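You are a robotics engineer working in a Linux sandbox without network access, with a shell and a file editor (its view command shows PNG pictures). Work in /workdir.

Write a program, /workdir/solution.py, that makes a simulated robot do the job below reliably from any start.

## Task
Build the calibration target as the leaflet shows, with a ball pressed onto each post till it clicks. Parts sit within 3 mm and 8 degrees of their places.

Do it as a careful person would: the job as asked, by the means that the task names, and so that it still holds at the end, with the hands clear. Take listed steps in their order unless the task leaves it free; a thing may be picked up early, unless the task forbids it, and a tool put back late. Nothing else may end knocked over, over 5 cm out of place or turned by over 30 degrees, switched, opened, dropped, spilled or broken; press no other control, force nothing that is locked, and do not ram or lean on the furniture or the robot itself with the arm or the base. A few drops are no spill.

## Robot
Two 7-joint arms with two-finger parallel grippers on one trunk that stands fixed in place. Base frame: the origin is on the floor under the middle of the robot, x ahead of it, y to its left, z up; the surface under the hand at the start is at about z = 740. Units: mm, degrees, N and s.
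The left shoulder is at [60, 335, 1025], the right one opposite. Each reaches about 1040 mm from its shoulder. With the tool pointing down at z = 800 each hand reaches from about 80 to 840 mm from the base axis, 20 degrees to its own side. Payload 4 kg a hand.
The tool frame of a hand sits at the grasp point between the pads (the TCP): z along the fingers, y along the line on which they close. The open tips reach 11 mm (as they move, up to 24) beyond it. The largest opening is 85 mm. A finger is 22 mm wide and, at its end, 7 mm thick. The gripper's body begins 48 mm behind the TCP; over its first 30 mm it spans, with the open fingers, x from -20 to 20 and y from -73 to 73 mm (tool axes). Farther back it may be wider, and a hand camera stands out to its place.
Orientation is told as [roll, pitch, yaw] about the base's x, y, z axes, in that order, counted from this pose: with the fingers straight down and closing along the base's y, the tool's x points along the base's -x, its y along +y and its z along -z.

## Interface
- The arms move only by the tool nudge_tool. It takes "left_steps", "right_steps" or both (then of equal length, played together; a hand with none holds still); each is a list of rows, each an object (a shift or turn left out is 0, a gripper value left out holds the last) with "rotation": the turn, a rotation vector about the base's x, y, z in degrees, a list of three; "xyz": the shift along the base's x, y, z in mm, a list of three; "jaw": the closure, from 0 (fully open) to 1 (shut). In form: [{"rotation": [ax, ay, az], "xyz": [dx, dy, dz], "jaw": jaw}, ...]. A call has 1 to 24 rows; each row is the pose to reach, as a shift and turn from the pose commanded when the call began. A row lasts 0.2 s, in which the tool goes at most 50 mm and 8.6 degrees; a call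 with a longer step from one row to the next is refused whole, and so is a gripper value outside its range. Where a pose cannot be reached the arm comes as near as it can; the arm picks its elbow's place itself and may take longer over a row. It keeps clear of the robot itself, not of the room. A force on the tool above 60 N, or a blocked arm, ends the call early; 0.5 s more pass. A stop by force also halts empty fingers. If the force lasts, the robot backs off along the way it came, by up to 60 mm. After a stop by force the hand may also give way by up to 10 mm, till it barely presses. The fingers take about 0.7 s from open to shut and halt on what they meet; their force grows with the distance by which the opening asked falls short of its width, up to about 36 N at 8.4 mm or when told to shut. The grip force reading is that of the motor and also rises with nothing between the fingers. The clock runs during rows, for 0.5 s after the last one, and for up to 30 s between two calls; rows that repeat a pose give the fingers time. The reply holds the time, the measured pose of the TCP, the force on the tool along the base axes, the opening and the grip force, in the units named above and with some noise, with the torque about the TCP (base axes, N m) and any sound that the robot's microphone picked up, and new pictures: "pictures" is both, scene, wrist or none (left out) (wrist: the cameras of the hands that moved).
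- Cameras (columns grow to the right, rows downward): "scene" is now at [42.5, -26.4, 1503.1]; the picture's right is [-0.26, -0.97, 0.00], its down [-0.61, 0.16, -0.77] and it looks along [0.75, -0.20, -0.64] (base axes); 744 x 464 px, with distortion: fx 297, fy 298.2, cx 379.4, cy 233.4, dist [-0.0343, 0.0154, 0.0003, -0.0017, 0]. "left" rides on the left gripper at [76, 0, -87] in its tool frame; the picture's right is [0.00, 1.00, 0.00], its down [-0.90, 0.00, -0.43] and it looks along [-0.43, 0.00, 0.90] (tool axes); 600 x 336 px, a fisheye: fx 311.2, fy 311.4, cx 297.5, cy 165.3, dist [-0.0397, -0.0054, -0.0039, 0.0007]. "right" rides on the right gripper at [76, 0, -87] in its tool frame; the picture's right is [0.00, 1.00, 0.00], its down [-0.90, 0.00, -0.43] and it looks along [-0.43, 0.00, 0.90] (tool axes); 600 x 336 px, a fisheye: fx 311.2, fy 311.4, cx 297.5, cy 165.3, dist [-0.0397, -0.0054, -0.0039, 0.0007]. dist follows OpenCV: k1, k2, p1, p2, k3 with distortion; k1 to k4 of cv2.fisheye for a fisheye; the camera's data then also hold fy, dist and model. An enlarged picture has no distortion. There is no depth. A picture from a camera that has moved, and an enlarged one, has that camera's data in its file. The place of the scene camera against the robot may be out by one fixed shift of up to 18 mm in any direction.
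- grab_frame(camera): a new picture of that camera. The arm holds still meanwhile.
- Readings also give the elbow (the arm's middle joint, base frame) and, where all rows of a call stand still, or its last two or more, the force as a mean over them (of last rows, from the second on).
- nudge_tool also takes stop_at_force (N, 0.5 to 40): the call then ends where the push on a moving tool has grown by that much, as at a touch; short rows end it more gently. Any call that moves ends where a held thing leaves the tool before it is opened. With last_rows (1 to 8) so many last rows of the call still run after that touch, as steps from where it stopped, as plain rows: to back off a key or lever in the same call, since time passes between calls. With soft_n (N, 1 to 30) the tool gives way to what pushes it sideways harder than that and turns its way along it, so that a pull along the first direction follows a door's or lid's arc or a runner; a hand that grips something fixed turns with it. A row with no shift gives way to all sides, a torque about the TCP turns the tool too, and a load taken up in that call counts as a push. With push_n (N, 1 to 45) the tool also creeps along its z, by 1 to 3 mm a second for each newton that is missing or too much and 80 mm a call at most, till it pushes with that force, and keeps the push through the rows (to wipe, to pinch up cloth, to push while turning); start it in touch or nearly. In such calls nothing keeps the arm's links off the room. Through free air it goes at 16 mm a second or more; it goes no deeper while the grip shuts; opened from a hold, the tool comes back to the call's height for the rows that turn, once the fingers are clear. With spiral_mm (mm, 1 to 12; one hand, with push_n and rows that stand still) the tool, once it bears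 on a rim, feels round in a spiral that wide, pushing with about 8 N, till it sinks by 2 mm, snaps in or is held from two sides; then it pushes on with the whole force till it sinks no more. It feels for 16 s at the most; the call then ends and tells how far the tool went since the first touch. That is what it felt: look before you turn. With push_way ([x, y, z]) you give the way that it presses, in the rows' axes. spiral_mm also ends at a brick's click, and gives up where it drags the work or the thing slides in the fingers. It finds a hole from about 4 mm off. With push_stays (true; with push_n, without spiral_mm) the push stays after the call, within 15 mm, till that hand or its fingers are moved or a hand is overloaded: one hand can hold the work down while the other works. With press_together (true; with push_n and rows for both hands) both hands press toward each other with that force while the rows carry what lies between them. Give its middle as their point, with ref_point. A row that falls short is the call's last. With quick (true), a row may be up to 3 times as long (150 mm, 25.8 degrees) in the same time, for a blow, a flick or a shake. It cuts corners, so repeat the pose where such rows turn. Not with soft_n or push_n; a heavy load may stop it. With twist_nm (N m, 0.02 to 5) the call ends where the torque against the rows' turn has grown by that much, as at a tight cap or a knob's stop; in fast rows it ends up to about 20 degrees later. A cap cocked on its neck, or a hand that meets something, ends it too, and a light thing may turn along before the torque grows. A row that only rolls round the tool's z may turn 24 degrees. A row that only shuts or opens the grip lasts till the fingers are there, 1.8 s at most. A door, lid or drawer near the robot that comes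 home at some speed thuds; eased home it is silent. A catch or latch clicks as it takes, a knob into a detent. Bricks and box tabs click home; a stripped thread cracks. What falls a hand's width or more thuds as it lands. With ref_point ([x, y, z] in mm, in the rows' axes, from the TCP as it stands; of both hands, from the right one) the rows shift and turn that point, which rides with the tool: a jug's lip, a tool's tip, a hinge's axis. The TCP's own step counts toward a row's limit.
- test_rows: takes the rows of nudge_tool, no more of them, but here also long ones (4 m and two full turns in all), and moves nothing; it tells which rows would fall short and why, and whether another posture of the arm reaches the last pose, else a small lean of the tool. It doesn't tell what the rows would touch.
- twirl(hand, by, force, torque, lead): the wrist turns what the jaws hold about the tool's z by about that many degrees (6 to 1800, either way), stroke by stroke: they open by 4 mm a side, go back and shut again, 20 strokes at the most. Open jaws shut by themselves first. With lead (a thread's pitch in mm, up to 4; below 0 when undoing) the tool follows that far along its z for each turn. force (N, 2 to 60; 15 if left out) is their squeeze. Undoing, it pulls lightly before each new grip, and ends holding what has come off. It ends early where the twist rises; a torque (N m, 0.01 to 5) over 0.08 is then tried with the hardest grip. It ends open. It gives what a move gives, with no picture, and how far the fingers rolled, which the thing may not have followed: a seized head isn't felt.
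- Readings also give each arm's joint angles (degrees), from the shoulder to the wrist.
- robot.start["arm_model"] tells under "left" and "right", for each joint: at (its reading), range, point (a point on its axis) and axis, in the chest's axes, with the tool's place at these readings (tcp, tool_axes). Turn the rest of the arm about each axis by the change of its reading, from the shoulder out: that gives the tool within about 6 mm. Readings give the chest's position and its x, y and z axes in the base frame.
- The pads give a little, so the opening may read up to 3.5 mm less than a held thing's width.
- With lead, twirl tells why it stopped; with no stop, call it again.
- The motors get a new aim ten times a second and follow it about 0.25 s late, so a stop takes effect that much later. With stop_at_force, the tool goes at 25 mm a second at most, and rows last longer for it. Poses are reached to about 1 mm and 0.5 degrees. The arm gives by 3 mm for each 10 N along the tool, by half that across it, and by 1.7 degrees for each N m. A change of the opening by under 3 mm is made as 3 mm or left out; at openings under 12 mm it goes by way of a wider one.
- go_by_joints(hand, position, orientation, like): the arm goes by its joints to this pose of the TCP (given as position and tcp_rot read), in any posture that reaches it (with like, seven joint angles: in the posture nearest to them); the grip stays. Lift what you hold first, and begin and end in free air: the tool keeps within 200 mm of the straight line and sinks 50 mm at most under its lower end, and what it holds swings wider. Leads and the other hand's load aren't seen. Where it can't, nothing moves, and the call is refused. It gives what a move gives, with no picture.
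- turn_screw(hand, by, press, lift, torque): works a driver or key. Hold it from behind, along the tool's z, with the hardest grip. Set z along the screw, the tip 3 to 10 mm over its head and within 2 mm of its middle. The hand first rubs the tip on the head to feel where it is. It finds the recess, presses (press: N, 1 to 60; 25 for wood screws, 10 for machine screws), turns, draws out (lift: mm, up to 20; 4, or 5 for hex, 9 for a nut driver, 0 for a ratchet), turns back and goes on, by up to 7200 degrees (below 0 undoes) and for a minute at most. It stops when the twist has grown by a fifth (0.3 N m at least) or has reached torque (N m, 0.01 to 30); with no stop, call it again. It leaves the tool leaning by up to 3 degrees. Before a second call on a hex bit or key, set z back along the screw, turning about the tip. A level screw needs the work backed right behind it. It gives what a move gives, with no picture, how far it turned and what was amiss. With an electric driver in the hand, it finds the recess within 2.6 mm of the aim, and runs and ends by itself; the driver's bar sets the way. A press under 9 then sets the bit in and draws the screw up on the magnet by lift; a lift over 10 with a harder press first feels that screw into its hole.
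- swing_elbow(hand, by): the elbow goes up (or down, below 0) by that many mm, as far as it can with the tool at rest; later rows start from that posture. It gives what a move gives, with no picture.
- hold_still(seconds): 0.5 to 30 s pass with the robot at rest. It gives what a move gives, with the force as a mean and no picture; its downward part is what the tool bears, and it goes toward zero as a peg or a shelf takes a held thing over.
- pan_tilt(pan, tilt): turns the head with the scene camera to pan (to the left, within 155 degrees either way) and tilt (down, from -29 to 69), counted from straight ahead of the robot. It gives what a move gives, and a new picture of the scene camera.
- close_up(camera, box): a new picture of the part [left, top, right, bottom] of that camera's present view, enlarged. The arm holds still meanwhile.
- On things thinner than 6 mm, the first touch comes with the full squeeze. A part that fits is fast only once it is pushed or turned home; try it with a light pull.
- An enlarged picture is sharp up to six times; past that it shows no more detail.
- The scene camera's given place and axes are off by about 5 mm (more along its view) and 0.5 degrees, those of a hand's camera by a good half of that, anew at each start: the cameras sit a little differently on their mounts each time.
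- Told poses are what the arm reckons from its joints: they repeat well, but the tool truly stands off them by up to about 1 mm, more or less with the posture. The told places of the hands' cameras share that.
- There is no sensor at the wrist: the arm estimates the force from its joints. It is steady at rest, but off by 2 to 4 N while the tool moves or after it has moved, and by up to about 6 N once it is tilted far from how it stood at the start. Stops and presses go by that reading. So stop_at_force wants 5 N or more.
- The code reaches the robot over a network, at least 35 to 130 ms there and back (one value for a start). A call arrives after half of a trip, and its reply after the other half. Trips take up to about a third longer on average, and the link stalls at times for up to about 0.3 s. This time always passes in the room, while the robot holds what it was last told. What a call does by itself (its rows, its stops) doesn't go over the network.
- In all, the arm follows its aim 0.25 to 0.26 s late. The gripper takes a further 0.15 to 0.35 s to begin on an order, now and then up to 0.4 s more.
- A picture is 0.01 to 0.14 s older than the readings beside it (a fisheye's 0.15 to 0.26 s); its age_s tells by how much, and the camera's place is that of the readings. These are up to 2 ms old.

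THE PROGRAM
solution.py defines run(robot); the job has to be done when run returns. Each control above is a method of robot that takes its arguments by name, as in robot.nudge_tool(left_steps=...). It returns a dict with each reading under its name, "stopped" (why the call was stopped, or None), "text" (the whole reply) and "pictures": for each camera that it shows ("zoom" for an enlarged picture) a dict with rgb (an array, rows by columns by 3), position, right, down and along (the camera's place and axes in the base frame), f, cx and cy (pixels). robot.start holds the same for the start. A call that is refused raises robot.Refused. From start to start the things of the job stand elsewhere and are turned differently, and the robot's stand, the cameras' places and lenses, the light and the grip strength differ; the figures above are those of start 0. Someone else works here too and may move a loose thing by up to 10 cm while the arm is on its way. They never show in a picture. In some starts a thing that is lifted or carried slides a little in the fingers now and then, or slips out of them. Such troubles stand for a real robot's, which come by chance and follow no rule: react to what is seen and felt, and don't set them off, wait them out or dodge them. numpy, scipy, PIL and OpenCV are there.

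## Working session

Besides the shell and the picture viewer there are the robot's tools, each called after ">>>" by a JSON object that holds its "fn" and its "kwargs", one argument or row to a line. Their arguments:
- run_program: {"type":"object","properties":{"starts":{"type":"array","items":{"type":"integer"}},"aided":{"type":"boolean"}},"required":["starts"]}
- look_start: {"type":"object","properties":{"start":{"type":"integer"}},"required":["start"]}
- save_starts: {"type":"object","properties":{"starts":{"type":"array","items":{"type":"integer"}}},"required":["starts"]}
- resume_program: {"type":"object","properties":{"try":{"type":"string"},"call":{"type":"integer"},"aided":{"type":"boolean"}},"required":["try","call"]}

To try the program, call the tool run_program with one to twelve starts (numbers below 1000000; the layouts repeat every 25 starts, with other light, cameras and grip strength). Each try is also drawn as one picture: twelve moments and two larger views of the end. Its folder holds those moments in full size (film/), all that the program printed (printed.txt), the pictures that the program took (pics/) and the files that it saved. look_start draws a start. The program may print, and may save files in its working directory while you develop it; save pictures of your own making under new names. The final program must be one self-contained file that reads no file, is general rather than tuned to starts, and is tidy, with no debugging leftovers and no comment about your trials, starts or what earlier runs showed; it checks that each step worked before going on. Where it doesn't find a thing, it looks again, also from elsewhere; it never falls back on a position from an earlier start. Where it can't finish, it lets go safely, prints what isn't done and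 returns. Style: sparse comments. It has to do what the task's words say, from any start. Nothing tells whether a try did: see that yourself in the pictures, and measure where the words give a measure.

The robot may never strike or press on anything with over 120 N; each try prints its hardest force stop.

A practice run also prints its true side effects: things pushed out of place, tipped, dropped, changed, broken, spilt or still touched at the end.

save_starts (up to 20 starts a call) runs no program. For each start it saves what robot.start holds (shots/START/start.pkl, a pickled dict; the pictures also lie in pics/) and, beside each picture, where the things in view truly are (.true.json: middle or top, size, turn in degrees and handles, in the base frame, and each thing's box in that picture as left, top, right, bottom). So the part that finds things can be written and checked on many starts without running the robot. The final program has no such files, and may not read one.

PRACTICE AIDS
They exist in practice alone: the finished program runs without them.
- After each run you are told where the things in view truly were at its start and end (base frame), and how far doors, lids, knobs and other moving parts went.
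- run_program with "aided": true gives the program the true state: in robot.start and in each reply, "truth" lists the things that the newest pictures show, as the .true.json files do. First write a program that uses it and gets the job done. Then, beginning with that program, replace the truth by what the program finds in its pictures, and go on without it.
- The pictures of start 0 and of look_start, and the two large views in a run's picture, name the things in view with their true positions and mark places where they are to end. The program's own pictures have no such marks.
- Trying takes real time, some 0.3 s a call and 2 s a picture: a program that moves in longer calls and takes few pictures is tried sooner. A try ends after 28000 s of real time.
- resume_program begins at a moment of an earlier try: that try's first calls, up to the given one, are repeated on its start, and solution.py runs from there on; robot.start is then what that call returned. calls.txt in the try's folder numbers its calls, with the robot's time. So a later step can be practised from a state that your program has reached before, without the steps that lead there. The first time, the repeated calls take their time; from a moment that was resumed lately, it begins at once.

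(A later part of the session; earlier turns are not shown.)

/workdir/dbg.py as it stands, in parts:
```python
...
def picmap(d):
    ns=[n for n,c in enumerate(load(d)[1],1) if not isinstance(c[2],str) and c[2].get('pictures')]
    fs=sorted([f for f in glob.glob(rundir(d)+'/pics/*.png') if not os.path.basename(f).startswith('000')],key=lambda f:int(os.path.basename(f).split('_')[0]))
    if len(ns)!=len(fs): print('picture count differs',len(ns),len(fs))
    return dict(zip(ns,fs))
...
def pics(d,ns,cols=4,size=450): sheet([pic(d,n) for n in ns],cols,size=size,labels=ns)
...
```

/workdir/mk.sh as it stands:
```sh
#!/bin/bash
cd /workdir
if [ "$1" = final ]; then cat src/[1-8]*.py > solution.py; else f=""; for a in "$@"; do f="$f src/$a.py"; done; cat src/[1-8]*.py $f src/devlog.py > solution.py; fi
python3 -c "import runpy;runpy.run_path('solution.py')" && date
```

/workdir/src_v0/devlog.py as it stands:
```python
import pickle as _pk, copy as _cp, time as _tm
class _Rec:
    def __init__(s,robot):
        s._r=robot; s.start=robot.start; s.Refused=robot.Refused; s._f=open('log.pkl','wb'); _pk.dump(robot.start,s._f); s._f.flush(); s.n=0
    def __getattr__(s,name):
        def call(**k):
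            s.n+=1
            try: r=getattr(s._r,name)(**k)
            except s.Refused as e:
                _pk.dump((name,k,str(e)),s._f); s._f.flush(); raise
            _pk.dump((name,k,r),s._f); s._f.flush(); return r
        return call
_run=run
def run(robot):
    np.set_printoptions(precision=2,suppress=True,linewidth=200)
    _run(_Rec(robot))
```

```bash
cd /workdir && cat src/80_job.py; cat src/e6.py
```

```text
# ---------------------------------------------------------------- the job

class Builder:
    def __init__(self, bench):
        self.bench, self.link = bench, bench.link

    def build(self):
        bench, tries = self.bench, collections.Counter()
        while True:
            seat = None
            try:
                self.free_hands()
                bench.survey()
                seat = next((seat for seat in SEATS if seat not in bench.seated), None)
                if seat is None:
                    return
                note("====", seat, tries[seat] + 1)
                self.advance(seat)
            except Trouble as trouble:
                note("TROUBLE", trouble)
                print(f"Trying again: {trouble}.")
                tries[seat] += 6 * isinstance(trouble, Lost)
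            tries[seat] += 1
            if tries[seat] >= 20:
                return

    def advance(self, seat):
        """Seats a part, or first puts it or its neighbour where it can be done."""
        bench = self.bench
        parts = bench.search(part_for(seat))
        part = min(parts, key=lambda part: self.trouble_with(part, seat))
        bench.inspect(part)
        bench.attempts.append((part.name, part.middle))
        goals = bench.plate.T @ seat_poses(seat)
        if part.name != "ball" and any(sits_at(part, goal) for goal in goals):
            bench.seated[seat] = inv(bench.plate.T) @ next(goal for goal in goals if sits_at(part, goal))
            return
        low = part.name not in POSTS or tilt(part.T) > 35
        if not (low and bench.tried(part) % 4 == 0):
            plan = self.plan(part, goals, 0.0, 35) if tilt(part.T) < 35 else None
            if plan:
                self.pick(part, plan)
                return self.insert(plan.arm, seat, inv(bench.plate.T) @ plan.goal)
            for other in sorted(bench.loose, key=lambda other: np.linalg.norm(other.middle - part.middle)):
                if other is not part and self.plan_aside(part, other) and self.plan_aside(other):
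                    bench.inspect(other)
                elif other is not part:
                    continue
                plan = self.plan_aside(other)
                if plan:
                    self.pick(other, plan)
                    return self.set_down(plan.arm, plan.goal)
        if not low:
            raise Trouble(f"the {part.name} part cannot be gripped where it stands")
        self.drag(part, *best_drag(part, bench.relief(part), bench.arms))

    def trouble_with(self, part, seat):
        plan = self.plan(part, self.bench.plate.T @ seat_poses(seat), 0.0, 35)
        return (plan.cost if plan else 20) + 5 * self.bench.tried(part)

    def plan(self, part, goals, costs, most_lean, *without):
        bench = self.bench
        options = free_grasps(part, bench.relief(*without), bench.arms)
        return best_plan(part, options, goals, costs, bench.relief(part, *without), most_lean)

    def plan_aside(self, part, *without):
        return self.plan(part, *resting_places(part, self.bench.relief(part), self.bench.arms), 62, *without)

    def replan(self, arm, goals, costs, most_lean):
        """The best of these goals for the part in the hand."""
        arm.part.T = arm.pose @ arm.held
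        plan = best_plan(arm.part, [(arm, arm.grip, inv(arm.held)[None], np.zeros(1))], goals, costs, self.bench.relief(), most_lean)
        if not plan:
            raise Trouble(f"the {arm.part.name} part cannot be put there in this grip")
        return plan.goal

    def follow_part(self, arm, part):
        """Checks that a part is still there, and corrects its pose."""
        T, share, count = level_fit(self.bench.look(arm, part, 12), part, 5)
        note("follow", part.name, round(share, 2), count, (T[:3, 3] - part.T[:3, 3]).round(1), round(heading(T) - heading(part.T), 1))
        if count > 40:
            if share < max(0.5 - 0.07 * self.bench.tried(part), 0.22):
                raise Trouble(f"the {part.name} part has been moved")
            part.T = T

    def lower(self, arm, goal):
        if arm.feel(goal, 10.0, 10):
            raise Trouble(f"the {arm.name} hand met something on its way down")

    def pick(self, part, plan):
        bench, arm, width = self.bench, plan.arm, plan.grip.width
        note("pick", part.name, arm.name, round(plan.cost, 1), att(part.T @ plan.grasp), att(plan.goal @ plan.grasp), "open", plan.grip.opening, "hold", plan.grip.hold(plan.grasp).round(1), "goal", show(plan.goal))
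        bench.go(arm, aloft(part.T @ plan.grasp, np.vstack(hand_skin(plan.grip.opening))))
        self.follow_part(arm, part)
        arm.set_opening(plan.grip.opening)
        arm.move(shifted(part.T @ plan.grasp, Z * (arm.pose[2, 3] - (part.T @ plan.grasp)[2, 3])))
        self.lower(arm, shifted(part.T @ plan.grasp, Z * 22))
        self.follow_part(arm, part)
        arm.move(shifted(part.T @ plan.grasp, Z * 20))
        self.lower(arm, part.T @ plan.grasp)
        arm.set_opening(width - PINCH)
        arm.settle()
        note("shut", arm.opening, arm.reading("gripper_force"), arm.reading("wrist_force"))
        if abs(arm.opening - width) > 2.2:
            arm.set_opening(max(plan.grip.opening, arm.opening + 6))
            raise Trouble(f"the fingers did not close well on the {part.name} part")
        arm.part, arm.grip, arm.held = part, plan.grip, gripped(part, inv(arm.pose) @ part.T)
        bench.loose.remove(part)
        arm.rise(20)

    def drag(self, part, arm, touch, shift):
        """Draws a part along the table under the shut fingertips."""
        note("drag", part.name, arm.name, att(touch), shift.round())
        self.bench.go(arm, aloft(touch, np.vstack(hand_skin(0))))
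        self.follow_part(arm, part)
        arm.set_opening(0)
        self.lower(arm, shifted(touch, Z * 10))
        arm.feel(shifted(touch, -Z * 5), 2.0, 5)
        note("touch", (arm.pose[:3, 3] - touch[:3, 3]).round(1), arm.reading("wrist_force"))
        if abs(arm.pose[2, 3] - touch[2, 3]) > 4:
            raise Trouble(f"the fingertips did not find the top of the {part.name} part")
        arm.follow(between(arm.pose, shifted(arm.pose, shift), step=3.5), push_n=7, push_way=[0, 0, -1])
        note("dragged", (arm.pose[:3, 3] - touch[:3, 3]).round(1), arm.reading("wrist_force"))
        self.clear(arm)

    def check_grip(self, arm):
        """Measures how the part sits in the fingers."""
        arm.settle()
        part, axes = arm.part, arm.pose[:3, :3]
        part.T = arm.pose @ arm.held
        views = [self.bench.look(arm, part, 10)]
        free = 0.01 if part.name == "ball" else 1.0
        T, share, _ = fit(views, part.shape, part.T, [0.8, 0.2, 0.15, 0.1 * free, 0.4 * free, 2 * free], reaches=(1.5, 0.8, 0.5), axes=axes)
        pinch = pose(Z * (tip_depth(arm.opening) - 7))
        starts = [shifted(arm.pose @ pinch @ pose(R=turn(Y * a)) @ inv(pinch) @ arm.held, -Z * d)
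                  for a in ((0,) if part.name == "ball" else (0, -8, 8)) for d in (-4, 0, 4, 8)]
        slid, slid_share, _ = best_fit(views, part.shape, starts, [4, 0.2, 4, 0.1 * free, 8 * free, 5 * free], axes=axes)
        note("grip", part.name, round(share, 2), rel(arm, T), round(slid_share, 2), rel(arm, slid))
        part.T = slid if slid_share > share + (0.2 if part.name == "ball" else 0.07) else T
        arm.held = inv(arm.pose) @ part.T

    def carry(self, arm, goal, level):
        """Takes the held part to hang over the goal, above that level."""
        G = goal @ inv(arm.held)
        points = np.vstack([*hand_skin(round(arm.opening)), place(arm.held, arm.part.shape.points)])
        self.bench.go(arm, shifted(G, Z * max(level - place(G, points)[:, 2].min(), 25)), TABLE + 30)
        self.check_grip(arm)

    def follow_plate(self, arm):
        """Corrects the plate's pose. Tells whether it is still there."""
        plate = self.bench.plate
        T, share, count = level_fit(self.bench.look(arm, plate, 3), plate, 6, 2.0)
        note("plate", round(share, 2), count, (T[:3, 3] - plate.T[:3, 3]).round(1), round(heading(T) - heading(plate.T), 1))
        if share > 0.25:
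            plate.T = T
        return share > 0.25

    def aim(self, arm, seat, sitting):
        """The held part's goal, as seen from close by."""
        bench = self.bench
        if not self.follow_plate(arm):
            raise Trouble("the plate is not where it was")
        goal = bench.plate.T @ sitting
        if part_for(seat) == "ball":
            name = seat.split()[0]
            post = Thing(name, bench.plate.T @ bench.seated[name])
            T, share, count = fit([bench.look(arm, post, 6)], post.shape, post.T, [0.7, 0.7, 0.2, 0.1, 0.1, 2], reaches=(2, 1, 0.5))
            note("post", round(share, 2), count, (T[:3, 3] - post.T[:3, 3]).round(1))
            goal = shifted(goal, (T[:3, 3] - post.T[:3, 3]) * [1, 1, 0])
        return goal

    def insert(self, arm, seat, sitting):
        bench, name = self.bench, arm.part.name
        entry = {"tile": POCKET_DEPTH, "ball": PIN_LENGTH}.get(name, SOCKET_DEPTH)
        for _ in range(2):
            self.carry(arm, bench.plate.T @ sitting, max(thing.top for thing in [bench.plate] + bench.mounted()) + 20)
            if self.follow_plate(arm):
                break
            bench.find_plate(bench.scene())
            sitting = inv(bench.plate.T) @ self.replan(arm, bench.plate.T @ seat_poses(seat), 0.0, 40)
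        else:
            raise Trouble("the plate is not to be seen")
        for _ in range(3):
            G = bench.plate.T @ sitting @ inv(arm.held)
            arm.move(shifted(G, Z * max(arm.pose[2, 3] - G[2, 3], entry + 14)), step=12.0)
            self.lower(arm, shifted(G, Z * (entry + 14)))
            self.check_grip(arm)
            goal = self.aim(arm, seat, sitting)
            note("room", bench.relief().hand_rise(goal @ inv(arm.held), round(arm.opening), 0).round(1))
            if bench.relief().hand_rise(goal @ inv(arm.held), round(arm.opening), 0) > 4.5:
                raise Trouble(f"the fingers are in the way of the {name} part")
            if self.push_home(arm, goal, entry):
                break
            arm.rise(entry + 14)
        else:
            raise Trouble(f"the {name} part does not go in")
        part = arm.release()
        if name == "ball" and "snap" not in self.link.heard:
            self.press_on(arm, goal)
        part.T = goal
        self.clear(arm)
        T, share, _ = fit([bench.look(arm, part, 12)], part.shape, goal, [3, 3, 0.5] + [0.01 if name == "ball" else 3] * 3, reaches=(3, 1.5, 0.8, 0.5))
        note("verify", round(share, 2), show(inv(goal) @ T))
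        if share < 0.25 or not sits_at(Thing(name, T), goal):
            raise Trouble(f"the {name} part does not sit well")
        bench.seated[seat] = sitting

    def push_home(self, arm, goal, entry):
        """Lowers the held part into its seat and presses it. Tells whether it went in."""
        def stuck():
            note("   left", ((arm.pose @ arm.held)[:3, 3] - goal[:3, 3]).round(1), arm.reading("wrist_force"), self.link.heard.split())
            return (arm.pose @ arm.held)[2, 3] - goal[2, 3] > entry / 2

        G = goal @ inv(arm.held)
        arm.move(shifted(G, Z * (entry + 5)), step=12.0)
        self.link.heard = ""
        arm.feel(shifted(G, -Z * 5), 2.0, 7)
        arm.set_opening(0)
        arm.press(11, 8)
        if stuck():
            arm.press(11, spiral_mm=3)
        if stuck():
            return False
        self.check_grip(arm)
        return not stuck()

    def press_on(self, arm, ball):
        """Presses a ball with the shut fingertips till it clicks."""
        touch = fingertips_on(ball[:3, 3] + Z * BALL_RADIUS, arm.pose[:3, :3])
        arm.rise(touch[2, 3] + 10 - arm.pose[2, 3])
        arm.set_opening(0)
        arm.move(shifted(touch, Z * 6), step=12.0)
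        arm.feel(shifted(touch, -Z * 6), 3.0, 8)
        note("touch", (arm.pose[:3, 3] - touch[:3, 3]).round(1), arm.opening)
        for force in (24, 32, 42):
            if "snap" not in self.link.heard:
                arm.press(force)
                note("press_on", force, (arm.pose[:3, 3] - touch[:3, 3]).round(1), arm.reading("wrist_force"), self.link.heard.split())
        if "snap" not in self.link.heard:
            print("A ball gave no click, though it was pressed hard.")

    def set_down(self, arm, goal):
        self.carry(arm, goal, TABLE + 45)
        G = goal @ inv(arm.held)
        arm.move(shifted(G, Z * (arm.pose[2, 3] - G[2, 3])), step=12.0)
        self.lower(arm, shifted(G, Z * 12))
        self.check_grip(arm)
        G = goal @ inv(arm.held)
        arm.move(shifted(G, Z * 8), step=12.0)
        arm.feel(shifted(G, -Z * 4), 2.0, 6)
        note("set down", (arm.pose[:3, 3] - G[:3, 3]).round(1), arm.reading("wrist_force"))
        part = arm.release()
        part.T = goal
        self.bench.loose.append(part)
        self.clear(arm)

    def clear(self, arm):
        """Lifts an empty hand straight out, and opens it."""
        lowest = place(arm.pose, np.vstack(hand_skin(round(arm.opening))))[:, 2].min()
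        if lowest < CEILING:
            arm.move(arm.drawn_in(shifted(arm.pose, Z * (CEILING + 5 - lowest)), 0), step=15.0)
        arm.set_opening(FULL_OPENING)

    def free_hands(self):
        """Sets down whatever a hand still holds after a step went wrong."""
        for arm in self.bench.arms:
            try:
                if arm.part:
                    arm.rise(25)
                    self.set_down(arm, self.replan(arm, *resting_places(arm.part, self.bench.relief(), self.bench.arms), 62))
            except Trouble as trouble:
                note("TROUBLE freeing", trouble)
                if arm.part:
                    arm.feel(shifted(arm.pose, Z * (TABLE - arm.pose[2, 3])), 5.0, 7)
                    arm.release()
            self.clear(arm)


def run(robot):
    bench = Bench(robot)
    builder = Builder(bench)
    builder.build()
    try:
        builder.free_hands()
        for arm in bench.arms:
            bench.park(arm)
    except Trouble as trouble:
        print(f"Stopped: {trouble}.")
    missing = [seat for seat in SEATS if seat not in bench.seated]
    print("Not done: " + ", ".join(missing) + "." if missing else "The calibration target is built.")


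_rng=[None]; _drop=[None,0]
_follow=Arm.follow
def _f(self,poses,**o):
    if self.part and _drop[0] is not None and 'push_n' not in o:
        if _drop[0]<len(poses):
            k=_drop[0]; _drop[0]=None; _drop[1]+=1
            if k: _follow(self,poses[:k],**o)
            if self.part:
                note('INJECT drop',self.part.name,place(self.pose@self.held,self.part.shape.middle).round())
                self.set_opening(self.grip.width+5); self.link('hold_still',seconds=1.0)
                raise Trouble(f"the {self.release().name} part was dropped on purpose")
        else: _drop[0]-=len(poses)
    return _follow(self,poses,**o)
Arm.follow=_f
_pick=Builder.pick
def _p(self,part,plan):
    if _rng[0] is None: _rng[0]=np.random.default_rng(int(abs(self.bench.plate.T[:2,3].sum()*1000)))
    _drop[0]=None
    _pick(self,part,plan)
    if _drop[1]<6 and _rng[0].random()<0.4: _drop[0]=int(_rng[0].integers(3,30))
Builder.pick=_p
_ph=Builder.push_home
def _h(self,*a):
    _drop[0]=None
    return _ph(self,*a)
Builder.push_home=_h
```

```bash
cd /workdir && ./mk.sh && grep "====\|flat\|pick\|INJECT\|TROUBLE\|set down\|left \[\|drag\|inspect" runs/022_start14/notes.txt | sed -n 40,200p | cut -c1-220; cat runs/022_start14/printed.txt | tail -30
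```

```text
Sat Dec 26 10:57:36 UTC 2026
344 inspect red left 0.78 [575.2  71.3 761. ] yaw -95.9 tilt 0.1 was [575.5  71.1 762. ] yaw -3.8 tilt 0.1 aim [[4.0, 1.0, 1.0], [-3.0, -3.0, 1.0]]
344 pick red right 1.0 0/-9 0/-12 open 29.0 hold 11.0 goal [583.6  53.4 749.7] yaw -98.6 tilt 0.0
372    left [ 0.2  0.1 -0.3] [-3.  -0.9 10. ] []
372    left [ 0.2  0.1 -0.3] [-3.  -0.9 10. ] []
374    left [ 0.1  0.1 -0.3] [-3.1 -1.  10. ] []
386 ==== red ball 1
398 flat [0.98, 0.97, 0.92, 0.92] apart [1.  0.1 0.5 0.6] 0.0 0.0 [459.98 -94.75 753.25]
398 inspect ball right 0.98 [460.  -94.7 753.3] yaw 0.0 tilt 0.0 was [460.6 -92.2 752. ] yaw -0.0 tilt 0.0 aim [[1.0, 3.0, -1.0], [1.0, 3.0, -1.0], [1.0, 3.0, -1.0], [1.0, 3.0, -1.0]]
398 pick ball left 1.0 0/-22 0/-1 open 43.0 hold 10.0 goal [584.8  53.5 796.1] yaw 21.3 tilt 0.0
409 TROUBLE the ball part has been moved
417 ==== red ball 2
429 flat [0.99, 0.96, 0.86, 0.93] apart [0.8 0.3 0.6 0.6] 0.0 0.0 [ 522.75 -133.16  753.16]
429 inspect ball right 0.99 [ 522.7 -133.2  753.2] yaw 0.0 tilt 0.0 was [ 523.3 -130.9  752. ] yaw -0.0 tilt 0.0 aim [[1.0, 2.0, -1.0], [1.0, 2.0, -1.0], [1.0, 2.0, -1.0], [1.0, 2.0, -1.0]]
429 pick ball right 1.0 0/-22 0/-16 open 43.0 hold 10.0 goal [584.8  53.5 796.1] yaw 6.3 tilt 0.0
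457    left [0.6 0.6 0.9] [-1.7  0.9 10.8] []
457    left [0.6 0.6 0.9] [-1.7  0.9 10.8] []
459    left [0.6 0.7 0.9] [-1.7  0.9 10.8] []
477 ==== yellow ball 1
489 flat [0.98, 0.99, 0.98, 0.93] apart [1.  0.4 1.  0.5] 0.0 0.0 [ 644.42 -188.89  762.08]
489 inspect ball right 0.99 [ 644.4 -188.9  762.1] yaw 0.0 tilt 0.0 was [ 645.2 -188.1  761. ] yaw -0.0 tilt 0.0 aim [[1.0, 1.0, -1.0], [1.0, 1.0, -1.0], [1.0, 1.0, -1.0], [1.0, 1.0, -1.0]]
489 pick ball right 1.0 0/98 0/119 open 43.0 hold 10.0 goal [565.9 -69.3 812.1] yaw 21.2 tilt 0.0
508 INJECT drop ball [565. -68. 863.]
511 TROUBLE the ball part was dropped on purpose
520 ==== yellow ball 2
532 inspect ball right 0.0 [598.1 -72.3 774. ] yaw 0.0 tilt 0.0 was [598.1 -72.3 774. ] yaw -0.0 tilt 0.0 aim [[0.0, 0.0, 0.0], [0.0, 0.0, 0.0], [0.0, 0.0, 0.0], [0.0, 0.0, 0.0]]
532 TROUBLE the ball part is not where it seemed
539 ==== yellow ball 3
551 inspect ball right 0.0 [598.1 -72.3 774. ] yaw 0.0 tilt 0.0 was [598.1 -72.3 774. ] yaw -0.0 tilt 0.0 aim [[0.0, 0.0, 0.0], [0.0, 0.0, 0.0], [0.0, 0.0, 0.0], [0.0, 0.0, 0.0]]
551 TROUBLE the ball part is not where it seemed
558 ==== yellow ball 4
570 flat [0.95, 0.98, 0.98, 0.99] apart [0.3 0.4 0.3 0.3] 0.0 0.0 [ 766.89 -247.6   762.48]
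570 inspect ball right 0.99 [ 766.9 -247.6  762.5] yaw 0.0 tilt 0.0 was [ 768.6 -247.8  761. ] yaw -0.0 tilt 0.0 aim [[2.0, -0.0, -1.0], [2.0, -0.0, -1.0], [2.0, -0.0, -1.0], [2.0, -0.0, -1.0]]
570 pick ball right 1.2 8/173 7/-151 open 43.0 hold 9.3 goal [565.1 -68.3 812.4] yaw 36.2 tilt 0.0
589 INJECT drop ball [564. -70. 844.]
592 TROUBLE the ball part was dropped on purpose
600 ==== yellow ball 5
612 flat [0.98, 0.86, 0.94, 0.97] apart [0.3 0.6 0.4 0.8] 0.0 0.0 [768.47  67.6  752.89]
612 inspect ball left 0.98 [768.5  67.6 752.9] yaw 0.0 tilt 0.0 was [770.5  67.3 752. ] yaw -0.0 tilt 0.0 aim [[2.0, -0.0, -1.0], [2.0, -0.0, -1.0], [2.0, -0.0, -1.0], [2.0, -0.0, -1.0]]
612 pick ball left 1.6 15/151 15/127 open 43.0 hold 8.2 goal [564.6 -69.3 812.1] yaw -23.6 tilt 0.0
626 INJECT drop ball [674.   5. 850.]
629 TROUBLE the ball part was dropped on purpose
637 ==== yellow ball 6
654 inspect ball right 0.0 [613.6 -88.6 774. ] yaw 0.0 tilt 0.0 was [613.6 -88.6 774. ] yaw -0.0 tilt 0.0 aim [[0.0, 0.0, 0.0], [0.0, 0.0, 0.0], [0.0, 0.0, 0.0], [0.0, 0.0, 0.0]]
654 TROUBLE the ball part is not where it seemed
662 ==== yellow ball 7
679 inspect ball right 0.0 [613.7 -88.7 774. ] yaw 0.0 tilt 0.0 was [613.7 -88.7 774. ] yaw -0.0 tilt 0.0 aim [[0.0, 0.0, 0.0], [0.0, 0.0, 0.0], [0.0, 0.0, 0.0], [0.0, 0.0, 0.0]]
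679 TROUBLE the ball part is not where it seemed
687 ==== yellow ball 8
713 inspect ball right 0.0 [526.4  -9.  752. ] yaw 0.0 tilt 0.0 was [526.4  -9.  752. ] yaw 0.0 tilt 0.0 aim [[0.0, 0.0, 0.0], [0.0, 0.0, 0.0], [0.0, 0.0, 0.0], [0.0, 0.0, 0.0]]
713 TROUBLE the ball part is not where it seemed
720 ==== yellow ball 9
750 flat [0.94, 0.92, 0.9, 0.99] apart [0.4 0.1 0.3 0.3] 0.03 52.0 [672.36 -94.65 753.97]
750 inspect ball right 0.99 [672.4 -94.7 754. ] yaw 0.0 tilt 0.0 was [673.  -96.9 752. ] yaw 0.0 tilt 0.0 aim [[1.0, -2.0, -2.0], [1.0, -2.0, -2.0], [1.0, -2.0, -2.0], [1.0, -2.0, -2.0]]
750 pick ball right 3.0 0/-14 0/-8 open 43.0 hold 7.5 goal [564.6 -69.3 812.1] yaw 6.4 tilt 0.0
768 INJECT drop ball [563. -70. 874.]
771 TROUBLE the ball part was dropped on purpose
780 ==== yellow ball 10
792 flat [0.98, 0.93, 0.86, 0.82] apart [0.9 0.3 0.6 0.5] 0.34 48.0 [358.47  13.39 754.2 ]
792 inspect ball right 0.98 [358.5  13.4 754.2] yaw 168.0 tilt 48.0 was [359.4  15.8 752. ] yaw -0.0 tilt 0.0 aim [[1.0, 2.0, -2.0], [1.0, 2.0, -2.0], [1.0, 2.0, -2.0], [1.0, 2.0, -2.0]]
792 pick ball left 6.0 15/168 23/-117 open 43.0 hold 7.0 goal [440.    0.  753.1] yaw -117.0 tilt 10.0
817 set down [ 0.4 -0.5  0.4] [-0.2 -1.6  1.9]
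827 ==== yellow ball 11
839 flat [0.96, 0.97, 0.89, 0.84] apart [0.6 0.3 0.2 0.6] 0.0 0.0 [444.36   5.71 752.86]
839 inspect ball left 0.97 [444.4   5.7 752.9] yaw 0.0 tilt 0.0 was [445.   7. 752.] yaw -0.0 tilt 0.0 aim [[1.0, 1.0, -1.0], [1.0, 1.0, -1.0], [1.0, 1.0, -1.0], [1.0, 1.0, -1.0]]
839 pick ball right 1.0 0/-22 0/-46 open 43.0 hold 10.0 goal [565.9 -69.6 811.9] yaw -23.8 tilt 0.0
861 TROUBLE the right hand met something on its way down
871 set down [ 0.5 -0.1 -0.6] [-1.5  1.8  2.4]
880 ==== yellow ball 12
892 flat [0.98, 0.95, 0.88, 0.93] apart [0.8 0.1 0.6 0.5] 0.0 0.0 [438.93 -60.68 753.08]
892 inspect ball right 0.98 [438.9 -60.7 753.1] yaw 0.0 tilt 0.0 was [439.5 -58.2 752. ] yaw -0.0 tilt 0.0 aim [[1.0, 2.0, -1.0], [1.0, 2.0, -1.0], [1.0, 2.0, -1.0], [1.0, 2.0, -1.0]]
892 pick ball right 1.0 0/-22 0/-46 open 43.0 hold 10.0 goal [566.  -70.  811.7] yaw -23.7 tilt 0.0
921    left [ 1.4 -0.  11.6] [-1.6 -1.  10. ] []
922    left [ 1.4 -2.1 11.8] [0.6 2.5 6.3] []
934    left [ 1.5  0.5 11.7] [-1.3  1.4 11.2] []
935    left [ 1.4 -2.2 11.8] [-0.4  3.3  8.8] []
947    left [ 1.3  0.8 11.6] [-3.4  0.9 11.2] []
948    left [ 0.6 -1.4 11.8] [1.1 3.7 7.9] []
950 TROUBLE the ball part does not go in
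960 set down [ 0.4  0.3 -2.4] [-0.7  1.   4.8]
969 ==== yellow ball 13
981 flat [0.98, 0.96, 0.88, 0.91] apart [0.8 0.3 0.4 0.8] 0.0 0.0 [440.13 -60.44 753.2 ]
981 inspect ball right 0.98 [440.1 -60.4 753.2] yaw 0.0 tilt 0.0 was [440.7 -58.  752. ] yaw -0.0 tilt 0.0 aim [[1.0, 2.0, -1.0], [1.0, 2.0, -1.0], [1.0, 2.0, -1.0], [1.0, 2.0, -1.0]]
981 pick ball right 1.0 0/-104 0/-128 open 43.0 hold 10.0 goal [566.3 -69.8 811.4] yaw -23.7 tilt 0.0
1010    left [ 0.6  1.3 11.3] [-1.6  1.5 10.9] []
1011    left [ 1.1 -0.7 11.9] [-3.2  2.7  8.5] []
1025    left [ 2.5  0.9 15. ] [-3.   0.4  9.2] []
1026    left [ 2.7  3.3 15.7] [-1.   0.5  9.4] []
1040    left [ 0.9  0.2 15.6] [-1.3  2.1 11.1] []
1041    left [ 3.  -1.4 15.2] [-0.2  2.5  8.3] []
1043 TROUBLE the ball part does not go in
1053 TROUBLE freeing the right hand cannot get there
1063 ==== yellow 2
1071 inspect yellow right 0.79 [434.8 -81.6 748.9] yaw -4.4 tilt 86.1 was [432.1 -78.4 755.2] yaw 160.1 tilt 85.4 aim [[6.0, -6.0, 7.0], [-3.0, -4.0, 7.0]]
1071 pick yellow right 8.5 34/-101 53/-60 open 29.0 hold 6.3 goal [ 440. -150.  740.] yaw 90.0 tilt 0.0
1095 set down [-0.4  0.8 -1.4] [1.4 0.4 4. ]
1104 ==== yellow 3
1112 inspect yellow right 0.44 [ 438.9 -149.9  739.4] yaw -29.0 tilt 0.1 was [ 438.9 -147.2  740. ] yaw 31.4 tilt 0.1 aim [[9.0, -4.0, 1.0], [-3.0, 9.0, 1.0]]
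1112 pick yellow right 1.0 0/-139 0/-149 open 29.0 hold 11.0 goal [564.9 -69.5 749.8] yaw -38.7 tilt 0.0
1115 TROUBLE the yellow part has been moved
1121 ==== yellow 4
1129 inspect yellow right 0.48 [ 438.5 -150.   739. ] yaw -29.4 tilt 0.1 was [ 438.9 -147.2  740. ] yaw -28.2 tilt 0.1 aim [[8.0, -6.0, 1.0], [-1.0, 9.0, 1.0]]
1129 pick yellow right 1.0 0/-134 0/-143 open 29.0 hold 11.0 goal [564.9 -69.5 749.8] yaw -38.7 tilt 0.0
1142 TROUBLE the fingers did not close well on the yellow part
1150 ==== yellow 5
1158 inspect yellow right 0.49 [ 438.4 -150.4  738.8] yaw -29.9 tilt 0.1 was [ 438.9 -147.2  740. ] yaw 31.7 tilt 0.1 aim [[10.0, -4.0, 1.0], [-3.0, 9.0, 1.0]]
1158 pick yellow right 1.0 0/153 0/144 open 29.0 hold 11.0 goal [564.9 -69.5 749.8] yaw -38.7 tilt 0.0
1171 TROUBLE the fingers did not close well on the yellow part
1179 ==== yellow 6
1187 inspect yellow right 0.44 [ 438.9 -149.7  739.4] yaw -29.4 tilt 0.1 was [ 439.1 -147.   740. ] yaw -28.8 tilt 0.1 aim [[9.0, -4.0, 1.0], [-3.0, 9.0, 1.0]]
1187 pick yellow right 1.0 0/-177 0/173 open 29.0 hold 11.0 goal [564.9 -69.5 749.8] yaw -38.7 tilt 0.0
1200 TROUBLE the fingers did not close well on the yellow part
1208 ==== yellow 7
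1216 inspect yellow right 0.48 [ 438.8 -149.4  739.4] yaw -30.3 tilt 0.1 was [ 439.1 -146.8  740. ] yaw -29.0 tilt 0.1 aim [[9.0, -4.0, 1.0], [-3.0, 9.0, 1.0]]
1216 pick yellow right 1.0 0/-179 0/173 open 29.0 hold 11.0 goal [564.9 -69.5 749.8] yaw -38.7 tilt 0.0
1229 TROUBLE the fingers did not close well on the yellow part
1237 ==== yellow 8
1245 inspect yellow right 0.42 [ 438.8 -149.8  738.7] yaw -31.3 tilt 0.0 was [ 439.1 -146.9  740. ] yaw 28.4 tilt 0.1 aim [[10.0, -4.0, 1.0], [-3.0, 9.0, 1.0]]
1245 pick yellow right 1.0 0/-135 0/-142 open 29.0 hold 11.0 goal [564.9 -69.5 749.8] yaw -38.7 tilt 0.0
1258 TROUBLE the fingers did not close well on the yellow part
1266 ==== yellow 9
1274 inspect yellow right 0.4 [ 438.7 -149.7  739.5] yaw -31.1 tilt 0.0 was [ 439.1 -146.9  740. ] yaw -31.2 tilt 0.0 aim [[9.0, -4.0, 1.0], [-3.0, 9.0, 1.0]]
1274 pick yellow right 1.0 0/-141 0/-148 open 29.0 hold 11.0 goal [564.9 -69.5 749.8] yaw -38.7 tilt 0.0
1287 TROUBLE the fingers did not close well on the yellow part
1295 ==== yellow 10
1303 inspect yellow right 0.46 [ 438.8 -149.9  739.1] yaw 28.0 tilt 0.1 was [ 439.2 -146.8  740. ] yaw 28.8 tilt 0.1 aim [[9.0, -4.0, 1.0], [-3.0, 9.0, 1.0]]
1303 pick yellow right 1.0 0/-141 0/-147 open 29.0 hold 11.0 goal [564.9 -69.5 749.8] yaw 21.3 tilt 0.0
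1316 TROUBLE the fingers did not close well on the yellow part
1324 ==== yellow 11
1332 inspect yellow right 0.47 [ 438.8 -149.8  739.3] yaw -31.9 tilt 0.1 was [ 439.  -146.8  740. ] yaw 28.4 tilt 0.1 aim [[9.0, -4.0, 1.0], [-3.0, 9.0, 1.0]]
1332 pick yellow right 1.0 0/-136 0/-143 open 29.0 hold 11.0 goal [564.9 -69.5 749.8] yaw -38.7 tilt 0.0
1345 TROUBLE the fingers did not close well on the yellow part
1353 ==== yellow 12
1361 inspect yellow right 0.44 [ 438.7 -149.9  739. ] yaw -31.5 tilt 0.0 was [ 439.1 -146.8  740. ] yaw 28.7 tilt 0.1 aim [[10.0, -4.0, 1.0], [-3.0, 9.0, 1.0]]
1361 pick yellow right 1.0 0/2 0/-5 open 29.0 hold 11.0 goal [564.9 -69.5 749.8] yaw -38.7 tilt 0.0
1374 TROUBLE the fingers did not close well on the yellow part
1382 ==== yellow 13
1390 inspect yellow right 0.49 [ 438.9 -148.6  739.3] yaw 27.8 tilt 0.1 was [ 439.  -145.5  740. ] yaw 29.9 tilt 0.1 aim [[9.0, -3.0, 1.0], [-3.0, 9.0, 1.0]]
1390 pick yellow right 1.0 0/-9 0/-16 open 29.0 hold 11.0 goal [564.9 -69.5 749.8] yaw 21.3 tilt 0.0
1403 TROUBLE the fingers did not close well on the yellow part
1411 ==== yellow 14
1419 inspect yellow right 0.39 [ 438.7 -148.5  738.9] yaw 27.7 tilt 0.0 was [ 439.1 -145.8  740. ] yaw 28.4 tilt 0.1 aim [[9.0, -4.0, 1.0], [-3.0, 9.0, 1.0]]
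1419 pick yellow right 1.0 0/-133 0/-139 open 29.0 hold 11.0 goal [564.9 -69.5 749.8] yaw 21.3 tilt 0.0
1432 TROUBLE the fingers did not close well on the yellow part
1440 ==== yellow 15
1448 inspect yellow right 0.47 [ 438.5 -148.4  739.4] yaw -32.8 tilt 0.1 was [ 438.9 -145.4  740. ] yaw -31.1 tilt 0.1 aim [[8.0, -5.0, 1.0], [-1.0, 10.0, 1.0]]
1448 pick yellow right 1.0 0/-136 0/-142 open 29.0 hold 11.0 goal [564.9 -69.5 749.8] yaw -38.7 tilt 0.0
1461 TROUBLE the fingers did not close well on the yellow part
1469 ==== yellow 16
1477 inspect yellow right 0.28 [ 438.4 -147.9  735.5] yaw -32.7 tilt 0.1 was [ 438.8 -145.4  740. ] yaw -31.2 tilt 0.1 aim [[8.0, -6.0, 4.0], [-1.0, 10.0, 4.0]]
1477 TROUBLE the yellow part is not where it seemed
1483 ==== yellow 17
1491 inspect yellow right 0.51 [ 438.2 -148.1  739. ] yaw -33.4 tilt 0.1 was [ 438.8 -145.3  740. ] yaw -31.0 tilt 0.1 aim [[8.0, -6.0, 1.0], [-1.0, 10.0, 1.0]]
1491 pick yellow right 1.0 0/-134 0/-139 open 29.0 hold 11.0 goal [564.9 -69.5 749.8] yaw -38.7 tilt 0.0
1504 TROUBLE the fingers did not close well on the yellow part
1513 ==== yellow 18
1521 inspect yellow right 0.46 [ 438.3 -147.4  738.7] yaw -33.1 tilt 0.1 was [ 425.  -140.   763.3] yaw 135.7 tilt 111.1 aim [[0.0, 0.0, -15.0], [-0.0, -1.0, -15.0]]
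1521 pick yellow right 1.0 0/-20 0/-25 open 29.0 hold 11.0 goal [564.9 -69.5 749.8] yaw -38.7 tilt 0.0
1535 TROUBLE the fingers did not close well on the yellow part
1543 ==== yellow 19
1551 inspect yellow right 0.51 [ 438.3 -148.   739.3] yaw -33.1 tilt 0.1 was [ 425.1 -139.9  763.3] yaw -127.5 tilt 111.2 aim [[-0.0, 1.0, -15.0], [-0.0, -0.0, -15.0]]
1551 pick yellow right 1.0 0/141 0/135 open 29.0 hold 11.0 goal [564.9 -69.5 749.8] yaw -38.7 tilt 0.0
Trying again: the ball part is not where it seemed.
Trying again: the ball part is not where it seemed.
Trying again: the ball part was dropped on purpose.
Trying again: the ball part was dropped on purpose.
Trying again: the ball part is not where it seemed.
Trying again: the ball part is not where it seemed.
Trying again: the ball part is not where it seemed.
Trying again: the ball part was dropped on purpose.
Trying again: the right hand met something on its way down.
Trying again: the ball part does not go in.
Trying again: the ball part does not go in.
Trying again: the yellow part has been moved.
Trying again: the fingers did not close well on the yellow part.
Trying again: the fingers did not close well on the yellow part.
Trying again: the fingers did not close well on the yellow part.
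Trying again: the fingers did not close well on the yellow part.
Trying again: the fingers did not close well on the yellow part.
Trying again: the fingers did not close well on the yellow part.
Trying again: the fingers did not close well on the yellow part.
Trying again: the fingers did not close well on the yellow part.
Trying again: the fingers did not close well on the yellow part.
Trying again: the fingers did not close well on the yellow part.
Trying again: the fingers did not close well on the yellow part.
Trying again: the fingers did not close well on the yellow part.
Trying again: the yellow part is not where it seemed.
Trying again: the fingers did not close well on the yellow part.
Trying again: the fingers did not close well on the yellow part.
Trying again: the fingers did not close well on the yellow part.
Trying again: the fingers did not close well on the yellow part.
Not done: yellow, yellow ball, green ball, blue ball.
```

```bash
cd /workdir && sed -n '/^83[0-9] /,/^1063/p' runs/022_start14/notes.txt | cut -c1-200; ls runs/022_start14; ls runs/022_start14/film
```

```text
832 go left 0 6 True 0.0
835 go left 0 14 True -13.0
838 go left 0 14 True -14.0
839 flat [0.96, 0.97, 0.89, 0.84] apart [0.6 0.3 0.2 0.6] 0.0 0.0 [444.36   5.71 752.86]
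839 inspect ball left 0.97 [444.4   5.7 752.9] yaw 0.0 tilt 0.0 was [445.   7. 752.] yaw -0.0 tilt 0.0 aim [[1.0, 1.0, -1.0], [1.0, 1.0, -1.0], [1.0, 1.0, -1.0], [1.0, 1.0, -1.0]]
839 pick ball right 1.0 0/-22 0/-46 open 43.0 hold 10.0 goal [565.9 -69.6 811.9] yaw -23.8 tilt 0.0
842 go left 0 25 True -10.0
844 go right 0 17 True -15.0
845 follow ball 0.98 90 [ 0.5 -1.2  0. ] -0.0
850 follow ball 0.96 90 [-0.1  0.1  0. ] -0.0
854 shut 27.1 17.4 [-0.9  0.4  1.3]
857 go right 0 10 True -12.0
858 grip ball 0.85 [0.1 0.  0. ][0. 0. 0.] 0.86 [-0.   0.   0.2][0. 0. 0.]
859 plate 0.7 244 [ 0.  -0.3 -0.1] 0.1
861 TROUBLE the right hand met something on its way down
864 go right 0 9 True -17.0
865 grip ball 0.8 [-0.8  0.  -0. ][0. 0. 0.] 0.82 [-0.5  0.1 -0.5][-0.  0. -0.]
869 grip ball 0.86 [ 0.  0. -0.][0. 0. 0.] 0.87 [ 0.2  0.  -0.2][-0.  0. -0.]
871 set down [ 0.5 -0.1 -0.6] [-1.5  1.8  2.4]
876 go right 0 15 True -6.0
880 stays plate 0.56 [0.1 1.6 0. ]
880 stays ball board 0.73 [-0.   2.1  0. ]
880 stays post board 0.73 [-0.1  0.3 -0. ]
880 stays leaflet 0.84 [0.4 0.8 0. ]
880 seated tile 1.68
880 seated blue 1.17
880 seated green 1.5
880 seated yellow 1.04
880 seated red 0.75
880 seated red ball 1.0
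880 spot ball [(0.67, [439.0, -58.0, 752.0], 0), (0.23, [546.0, -84.0, 761.0], 0), (0.2, [548.0, -48.0, 761.0], 0), (0.15, [564.0, 74.0, 761.0], 0)]
880 ==== yellow ball 12
882 go right 0 15 True -17.0
885 go right 0 8 True -15.0
888 go right 0 14 True 5.0
891 go right 0 14 True 41.0
892 flat [0.98, 0.95, 0.88, 0.93] apart [0.8 0.1 0.6 0.5] 0.0 0.0 [438.93 -60.68 753.08]
892 inspect ball right 0.98 [438.9 -60.7 753.1] yaw 0.0 tilt 0.0 was [439.5 -58.2 752. ] yaw -0.0 tilt 0.0 aim [[1.0, 2.0, -1.0], [1.0, 2.0, -1.0], [1.0, 2.0, -1.0], [1.0, 2.0, -1.0]]
892 pick ball right 1.0 0/-22 0/-46 open 43.0 hold 10.0 goal [566.  -70.  811.7] yaw -23.7 tilt 0.0
895 go right 0 31 True -16.0
896 follow ball 0.98 90 [ 0.7 -0.2 -0. ] -0.0
901 follow ball 0.95 90 [-0.4  0.2  0. ] 0.0
905 shut 26.7 15.9 [-1.2  1.8  2.6]
908 go right 0 9 True -11.0
909 grip ball 0.85 [0.1 0.  0. ][-0. -0. -0.] 0.86 [-0.   0.   0.1][-0.  0. -0.]
910 plate 0.72 246 [ 0.   0.  -0.2] -0.0
914 grip ball 0.89 [0. 0. 0.][-0.  0. -0.] 0.91 [-0.2  0.   0.3][0. 0. 0.]
915 plate 0.66 225 [ 0.1  0.2 -0. ] 0.0
916 post 0.38 220 [-0.1  0.3 -0. ]
916 room -38.1
921    left [ 1.4 -0.  11.6] [-1.6 -1.  10. ] []
922    left [ 1.4 -2.1 11.8] [0.6 2.5 6.3] []
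928 grip ball 0.22 [0.1 0.  0. ][-0. -0. -0.] 0.2 [ 0.1 -0.  -0.8][ 0. -0.  0.]
929 plate 0.68 230 [0. 0. 0.] -0.0
930 post 0.43 201 [-0.3  0.3 -0. ]
930 room -38.1
934    left [ 1.5  0.5 11.7] [-1.3  1.4 11.2] []
935    left [ 1.4 -2.2 11.8] [-0.4  3.3  8.8] []
941 grip ball 0.23 [ 0.3 -0.   0. ][0. 0. 0.] 0.22 [0.1 0.  0.5][0. 0. 0.]
942 plate 0.67 227 [ 0.1 -0.2 -0.1] 0.0
943 post 0.42 206 [-0.3  0.3 -0. ]
943 room -38.1
947    left [ 1.3  0.8 11.6] [-3.4  0.9 11.2] []
948    left [ 0.6 -1.4 11.8] [1.1 3.7 7.9] []
950 TROUBLE the ball part does not go in
953 go right 0 9 True -17.0
954 grip ball 0.23 [ 0. -0.  0.][0. 0. 0.] 0.23 [-0.5 -0.   0.6][-0.  0. -0.]
958 grip ball 0.2 [0.1 0.  0. ][-0. -0. -0.] 0.24 [ 1.6 -0.  -0.4][ 0. -0.  0.]
960 set down [ 0.4  0.3 -2.4] [-0.7  1.   4.8]
965 go right 0 15 True -8.0
969 stays plate 0.57 [0.  1.5 0. ]
969 stays ball board 0.73 [-0.1  2.1 -0. ]
969 stays post board 0.73 [-0.1  0.3 -0. ]
969 stays leaflet 0.84 [0.4 0.8 0. ]
969 seated tile 1.68
969 seated blue 1.48
969 seated green 1.5
969 seated yellow 1.0
969 seated red 0.75
969 seated red ball 1.0
969 spot ball [(0.68, [441.0, -58.0, 752.0], 0), (0.23, [597.0, -72.0, 774.0], 0), (0.21, [569.0, 70.0, 752.0], 0), (0.19, [548.0, -48.0, 761.0], 0)]
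969 ==== yellow ball 13
971 go right 0 13 True -16.0
974 go right 0 6 True -17.0
977 go right 0 14 True -5.0
980 go right 0 14 True 18.0
981 flat [0.98, 0.96, 0.88, 0.91] apart [0.8 0.3 0.4 0.8] 0.0 0.0 [440.13 -60.44 753.2 ]
981 inspect ball right 0.98 [440.1 -60.4 753.2] yaw 0.0 tilt 0.0 was [440.7 -58.  752. ] yaw -0.0 tilt 0.0 aim [[1.0, 2.0, -1.0], [1.0, 2.0, -1.0], [1.0, 2.0, -1.0], [1.0, 2.0, -1.0]]
981 pick ball right 1.0 0/-104 0/-128 open 43.0 hold 10.0 goal [566.3 -69.8 811.4] yaw -23.7 tilt 0.0
983 go right 0 19 True -13.0
984 follow ball 0.98 90 [-0.1 -0.5  0. ] -0.0
989 follow ball 0.79 90 [-0.1  0.2  0. ] -0.0
993 shut 27.7 15.7 [-0.9  2.4  4.3]
996 go right 0 9 True -6.0
997 grip ball 0.93 [-0.1  0.   0. ][-0. -0. -0.] 0.93 [-0.2  0.   0.2][ 0. -0.  0.]
998 plate 0.76 159 [-1.3  0.1  0.4] 0.0
1002 grip ball 0.93 [ 0. -0.  0.][-0. -0. -0.] 0.93 [-0.   0.   0.1][0. 0. 0.]
1003 plate 0.82 139 [ 0.1 -0.2 -0. ] -0.1
1004 post 0.34 212 [ 0.4  0.6 -0. ]
1004 room -37.1
1010    left [ 0.6  1.3 11.3] [-1.6  1.5 10.9] []
1011    left [ 1.1 -0.7 11.9] [-3.2  2.7  8.5] []
1017 grip ball 0.21 [-0.  0. -0.][-0.  0. -0.] 0.42 [ 1.3 -0.1  7.6][-0.  0. -0.]
1018 plate 0.75 133 [-0.   0.1  0.1] 0.0
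1019 post 0.28 151 [-0.2 -0.6  0. ]
1019 room -44.7
1025    left [ 2.5  0.9 15. ] [-3.   0.4  9.2] []
1026    left [ 2.7  3.3 15.7] [-1.   0.5  9.4] []
1032 grip ball 0.43 [-0.5 -0.  -0. ][ 0. -0.  0.] 0.52 [-2.7  0.   3.9][-0. -0. -0.]
1033 plate 0.78 132 [-0.2  0.3  0. ] 0.0
1034 post 0.23 192 [-0.5  0.3 -0. ]
1034 room -44.6
1040    left [ 0.9  0.2 15.6] [-1.3  2.1 11.1] []
1041    left [ 3.  -1.4 15.2] [-0.2  2.5  8.3] []
1043 TROUBLE the ball part does not go in
1046 go right 0 9 False -16.0
1048 go right 1 2 False -16.0
1049 jump right [ 293.8 -574.9 1043.7] [-24.8  16.9  39.9  92.9 -17.   90.  172.3]
1053 go right 2 31 False -2.0
1053 TROUBLE freeing the right hand cannot get there
1059 go right 0 15 True -6.0
1063 stays plate 0.62 [1.3 1.2 0. ]
calls.txt
film
film.png
log.pkl
notes.txt
pics
printed.txt
solution.py
00_0s.png
01_105s.png
02_171s.png
03_347s.png
04_539s.png
05_918s.png
06_1043s.png
07_1137s.png
08_1358s.png
09_1852s.png
10_2166s.png
11_2486s.png
```

```bash
cd /workdir && cat > t17.py <<'E'
from dbg import *
d=sys.argv[1]; ns=[int(a) for a in sys.argv[2:]]
pm=picmap(d); ns=[min(pm,key=lambda k:abs(k-n)) for n in ns]
pics(d,ns,4,400)
E
python3 t17.py 022_start14 858 859 865 914 916 928 930 954 1002 1004 1017 1032
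```

```text
(no output)
```

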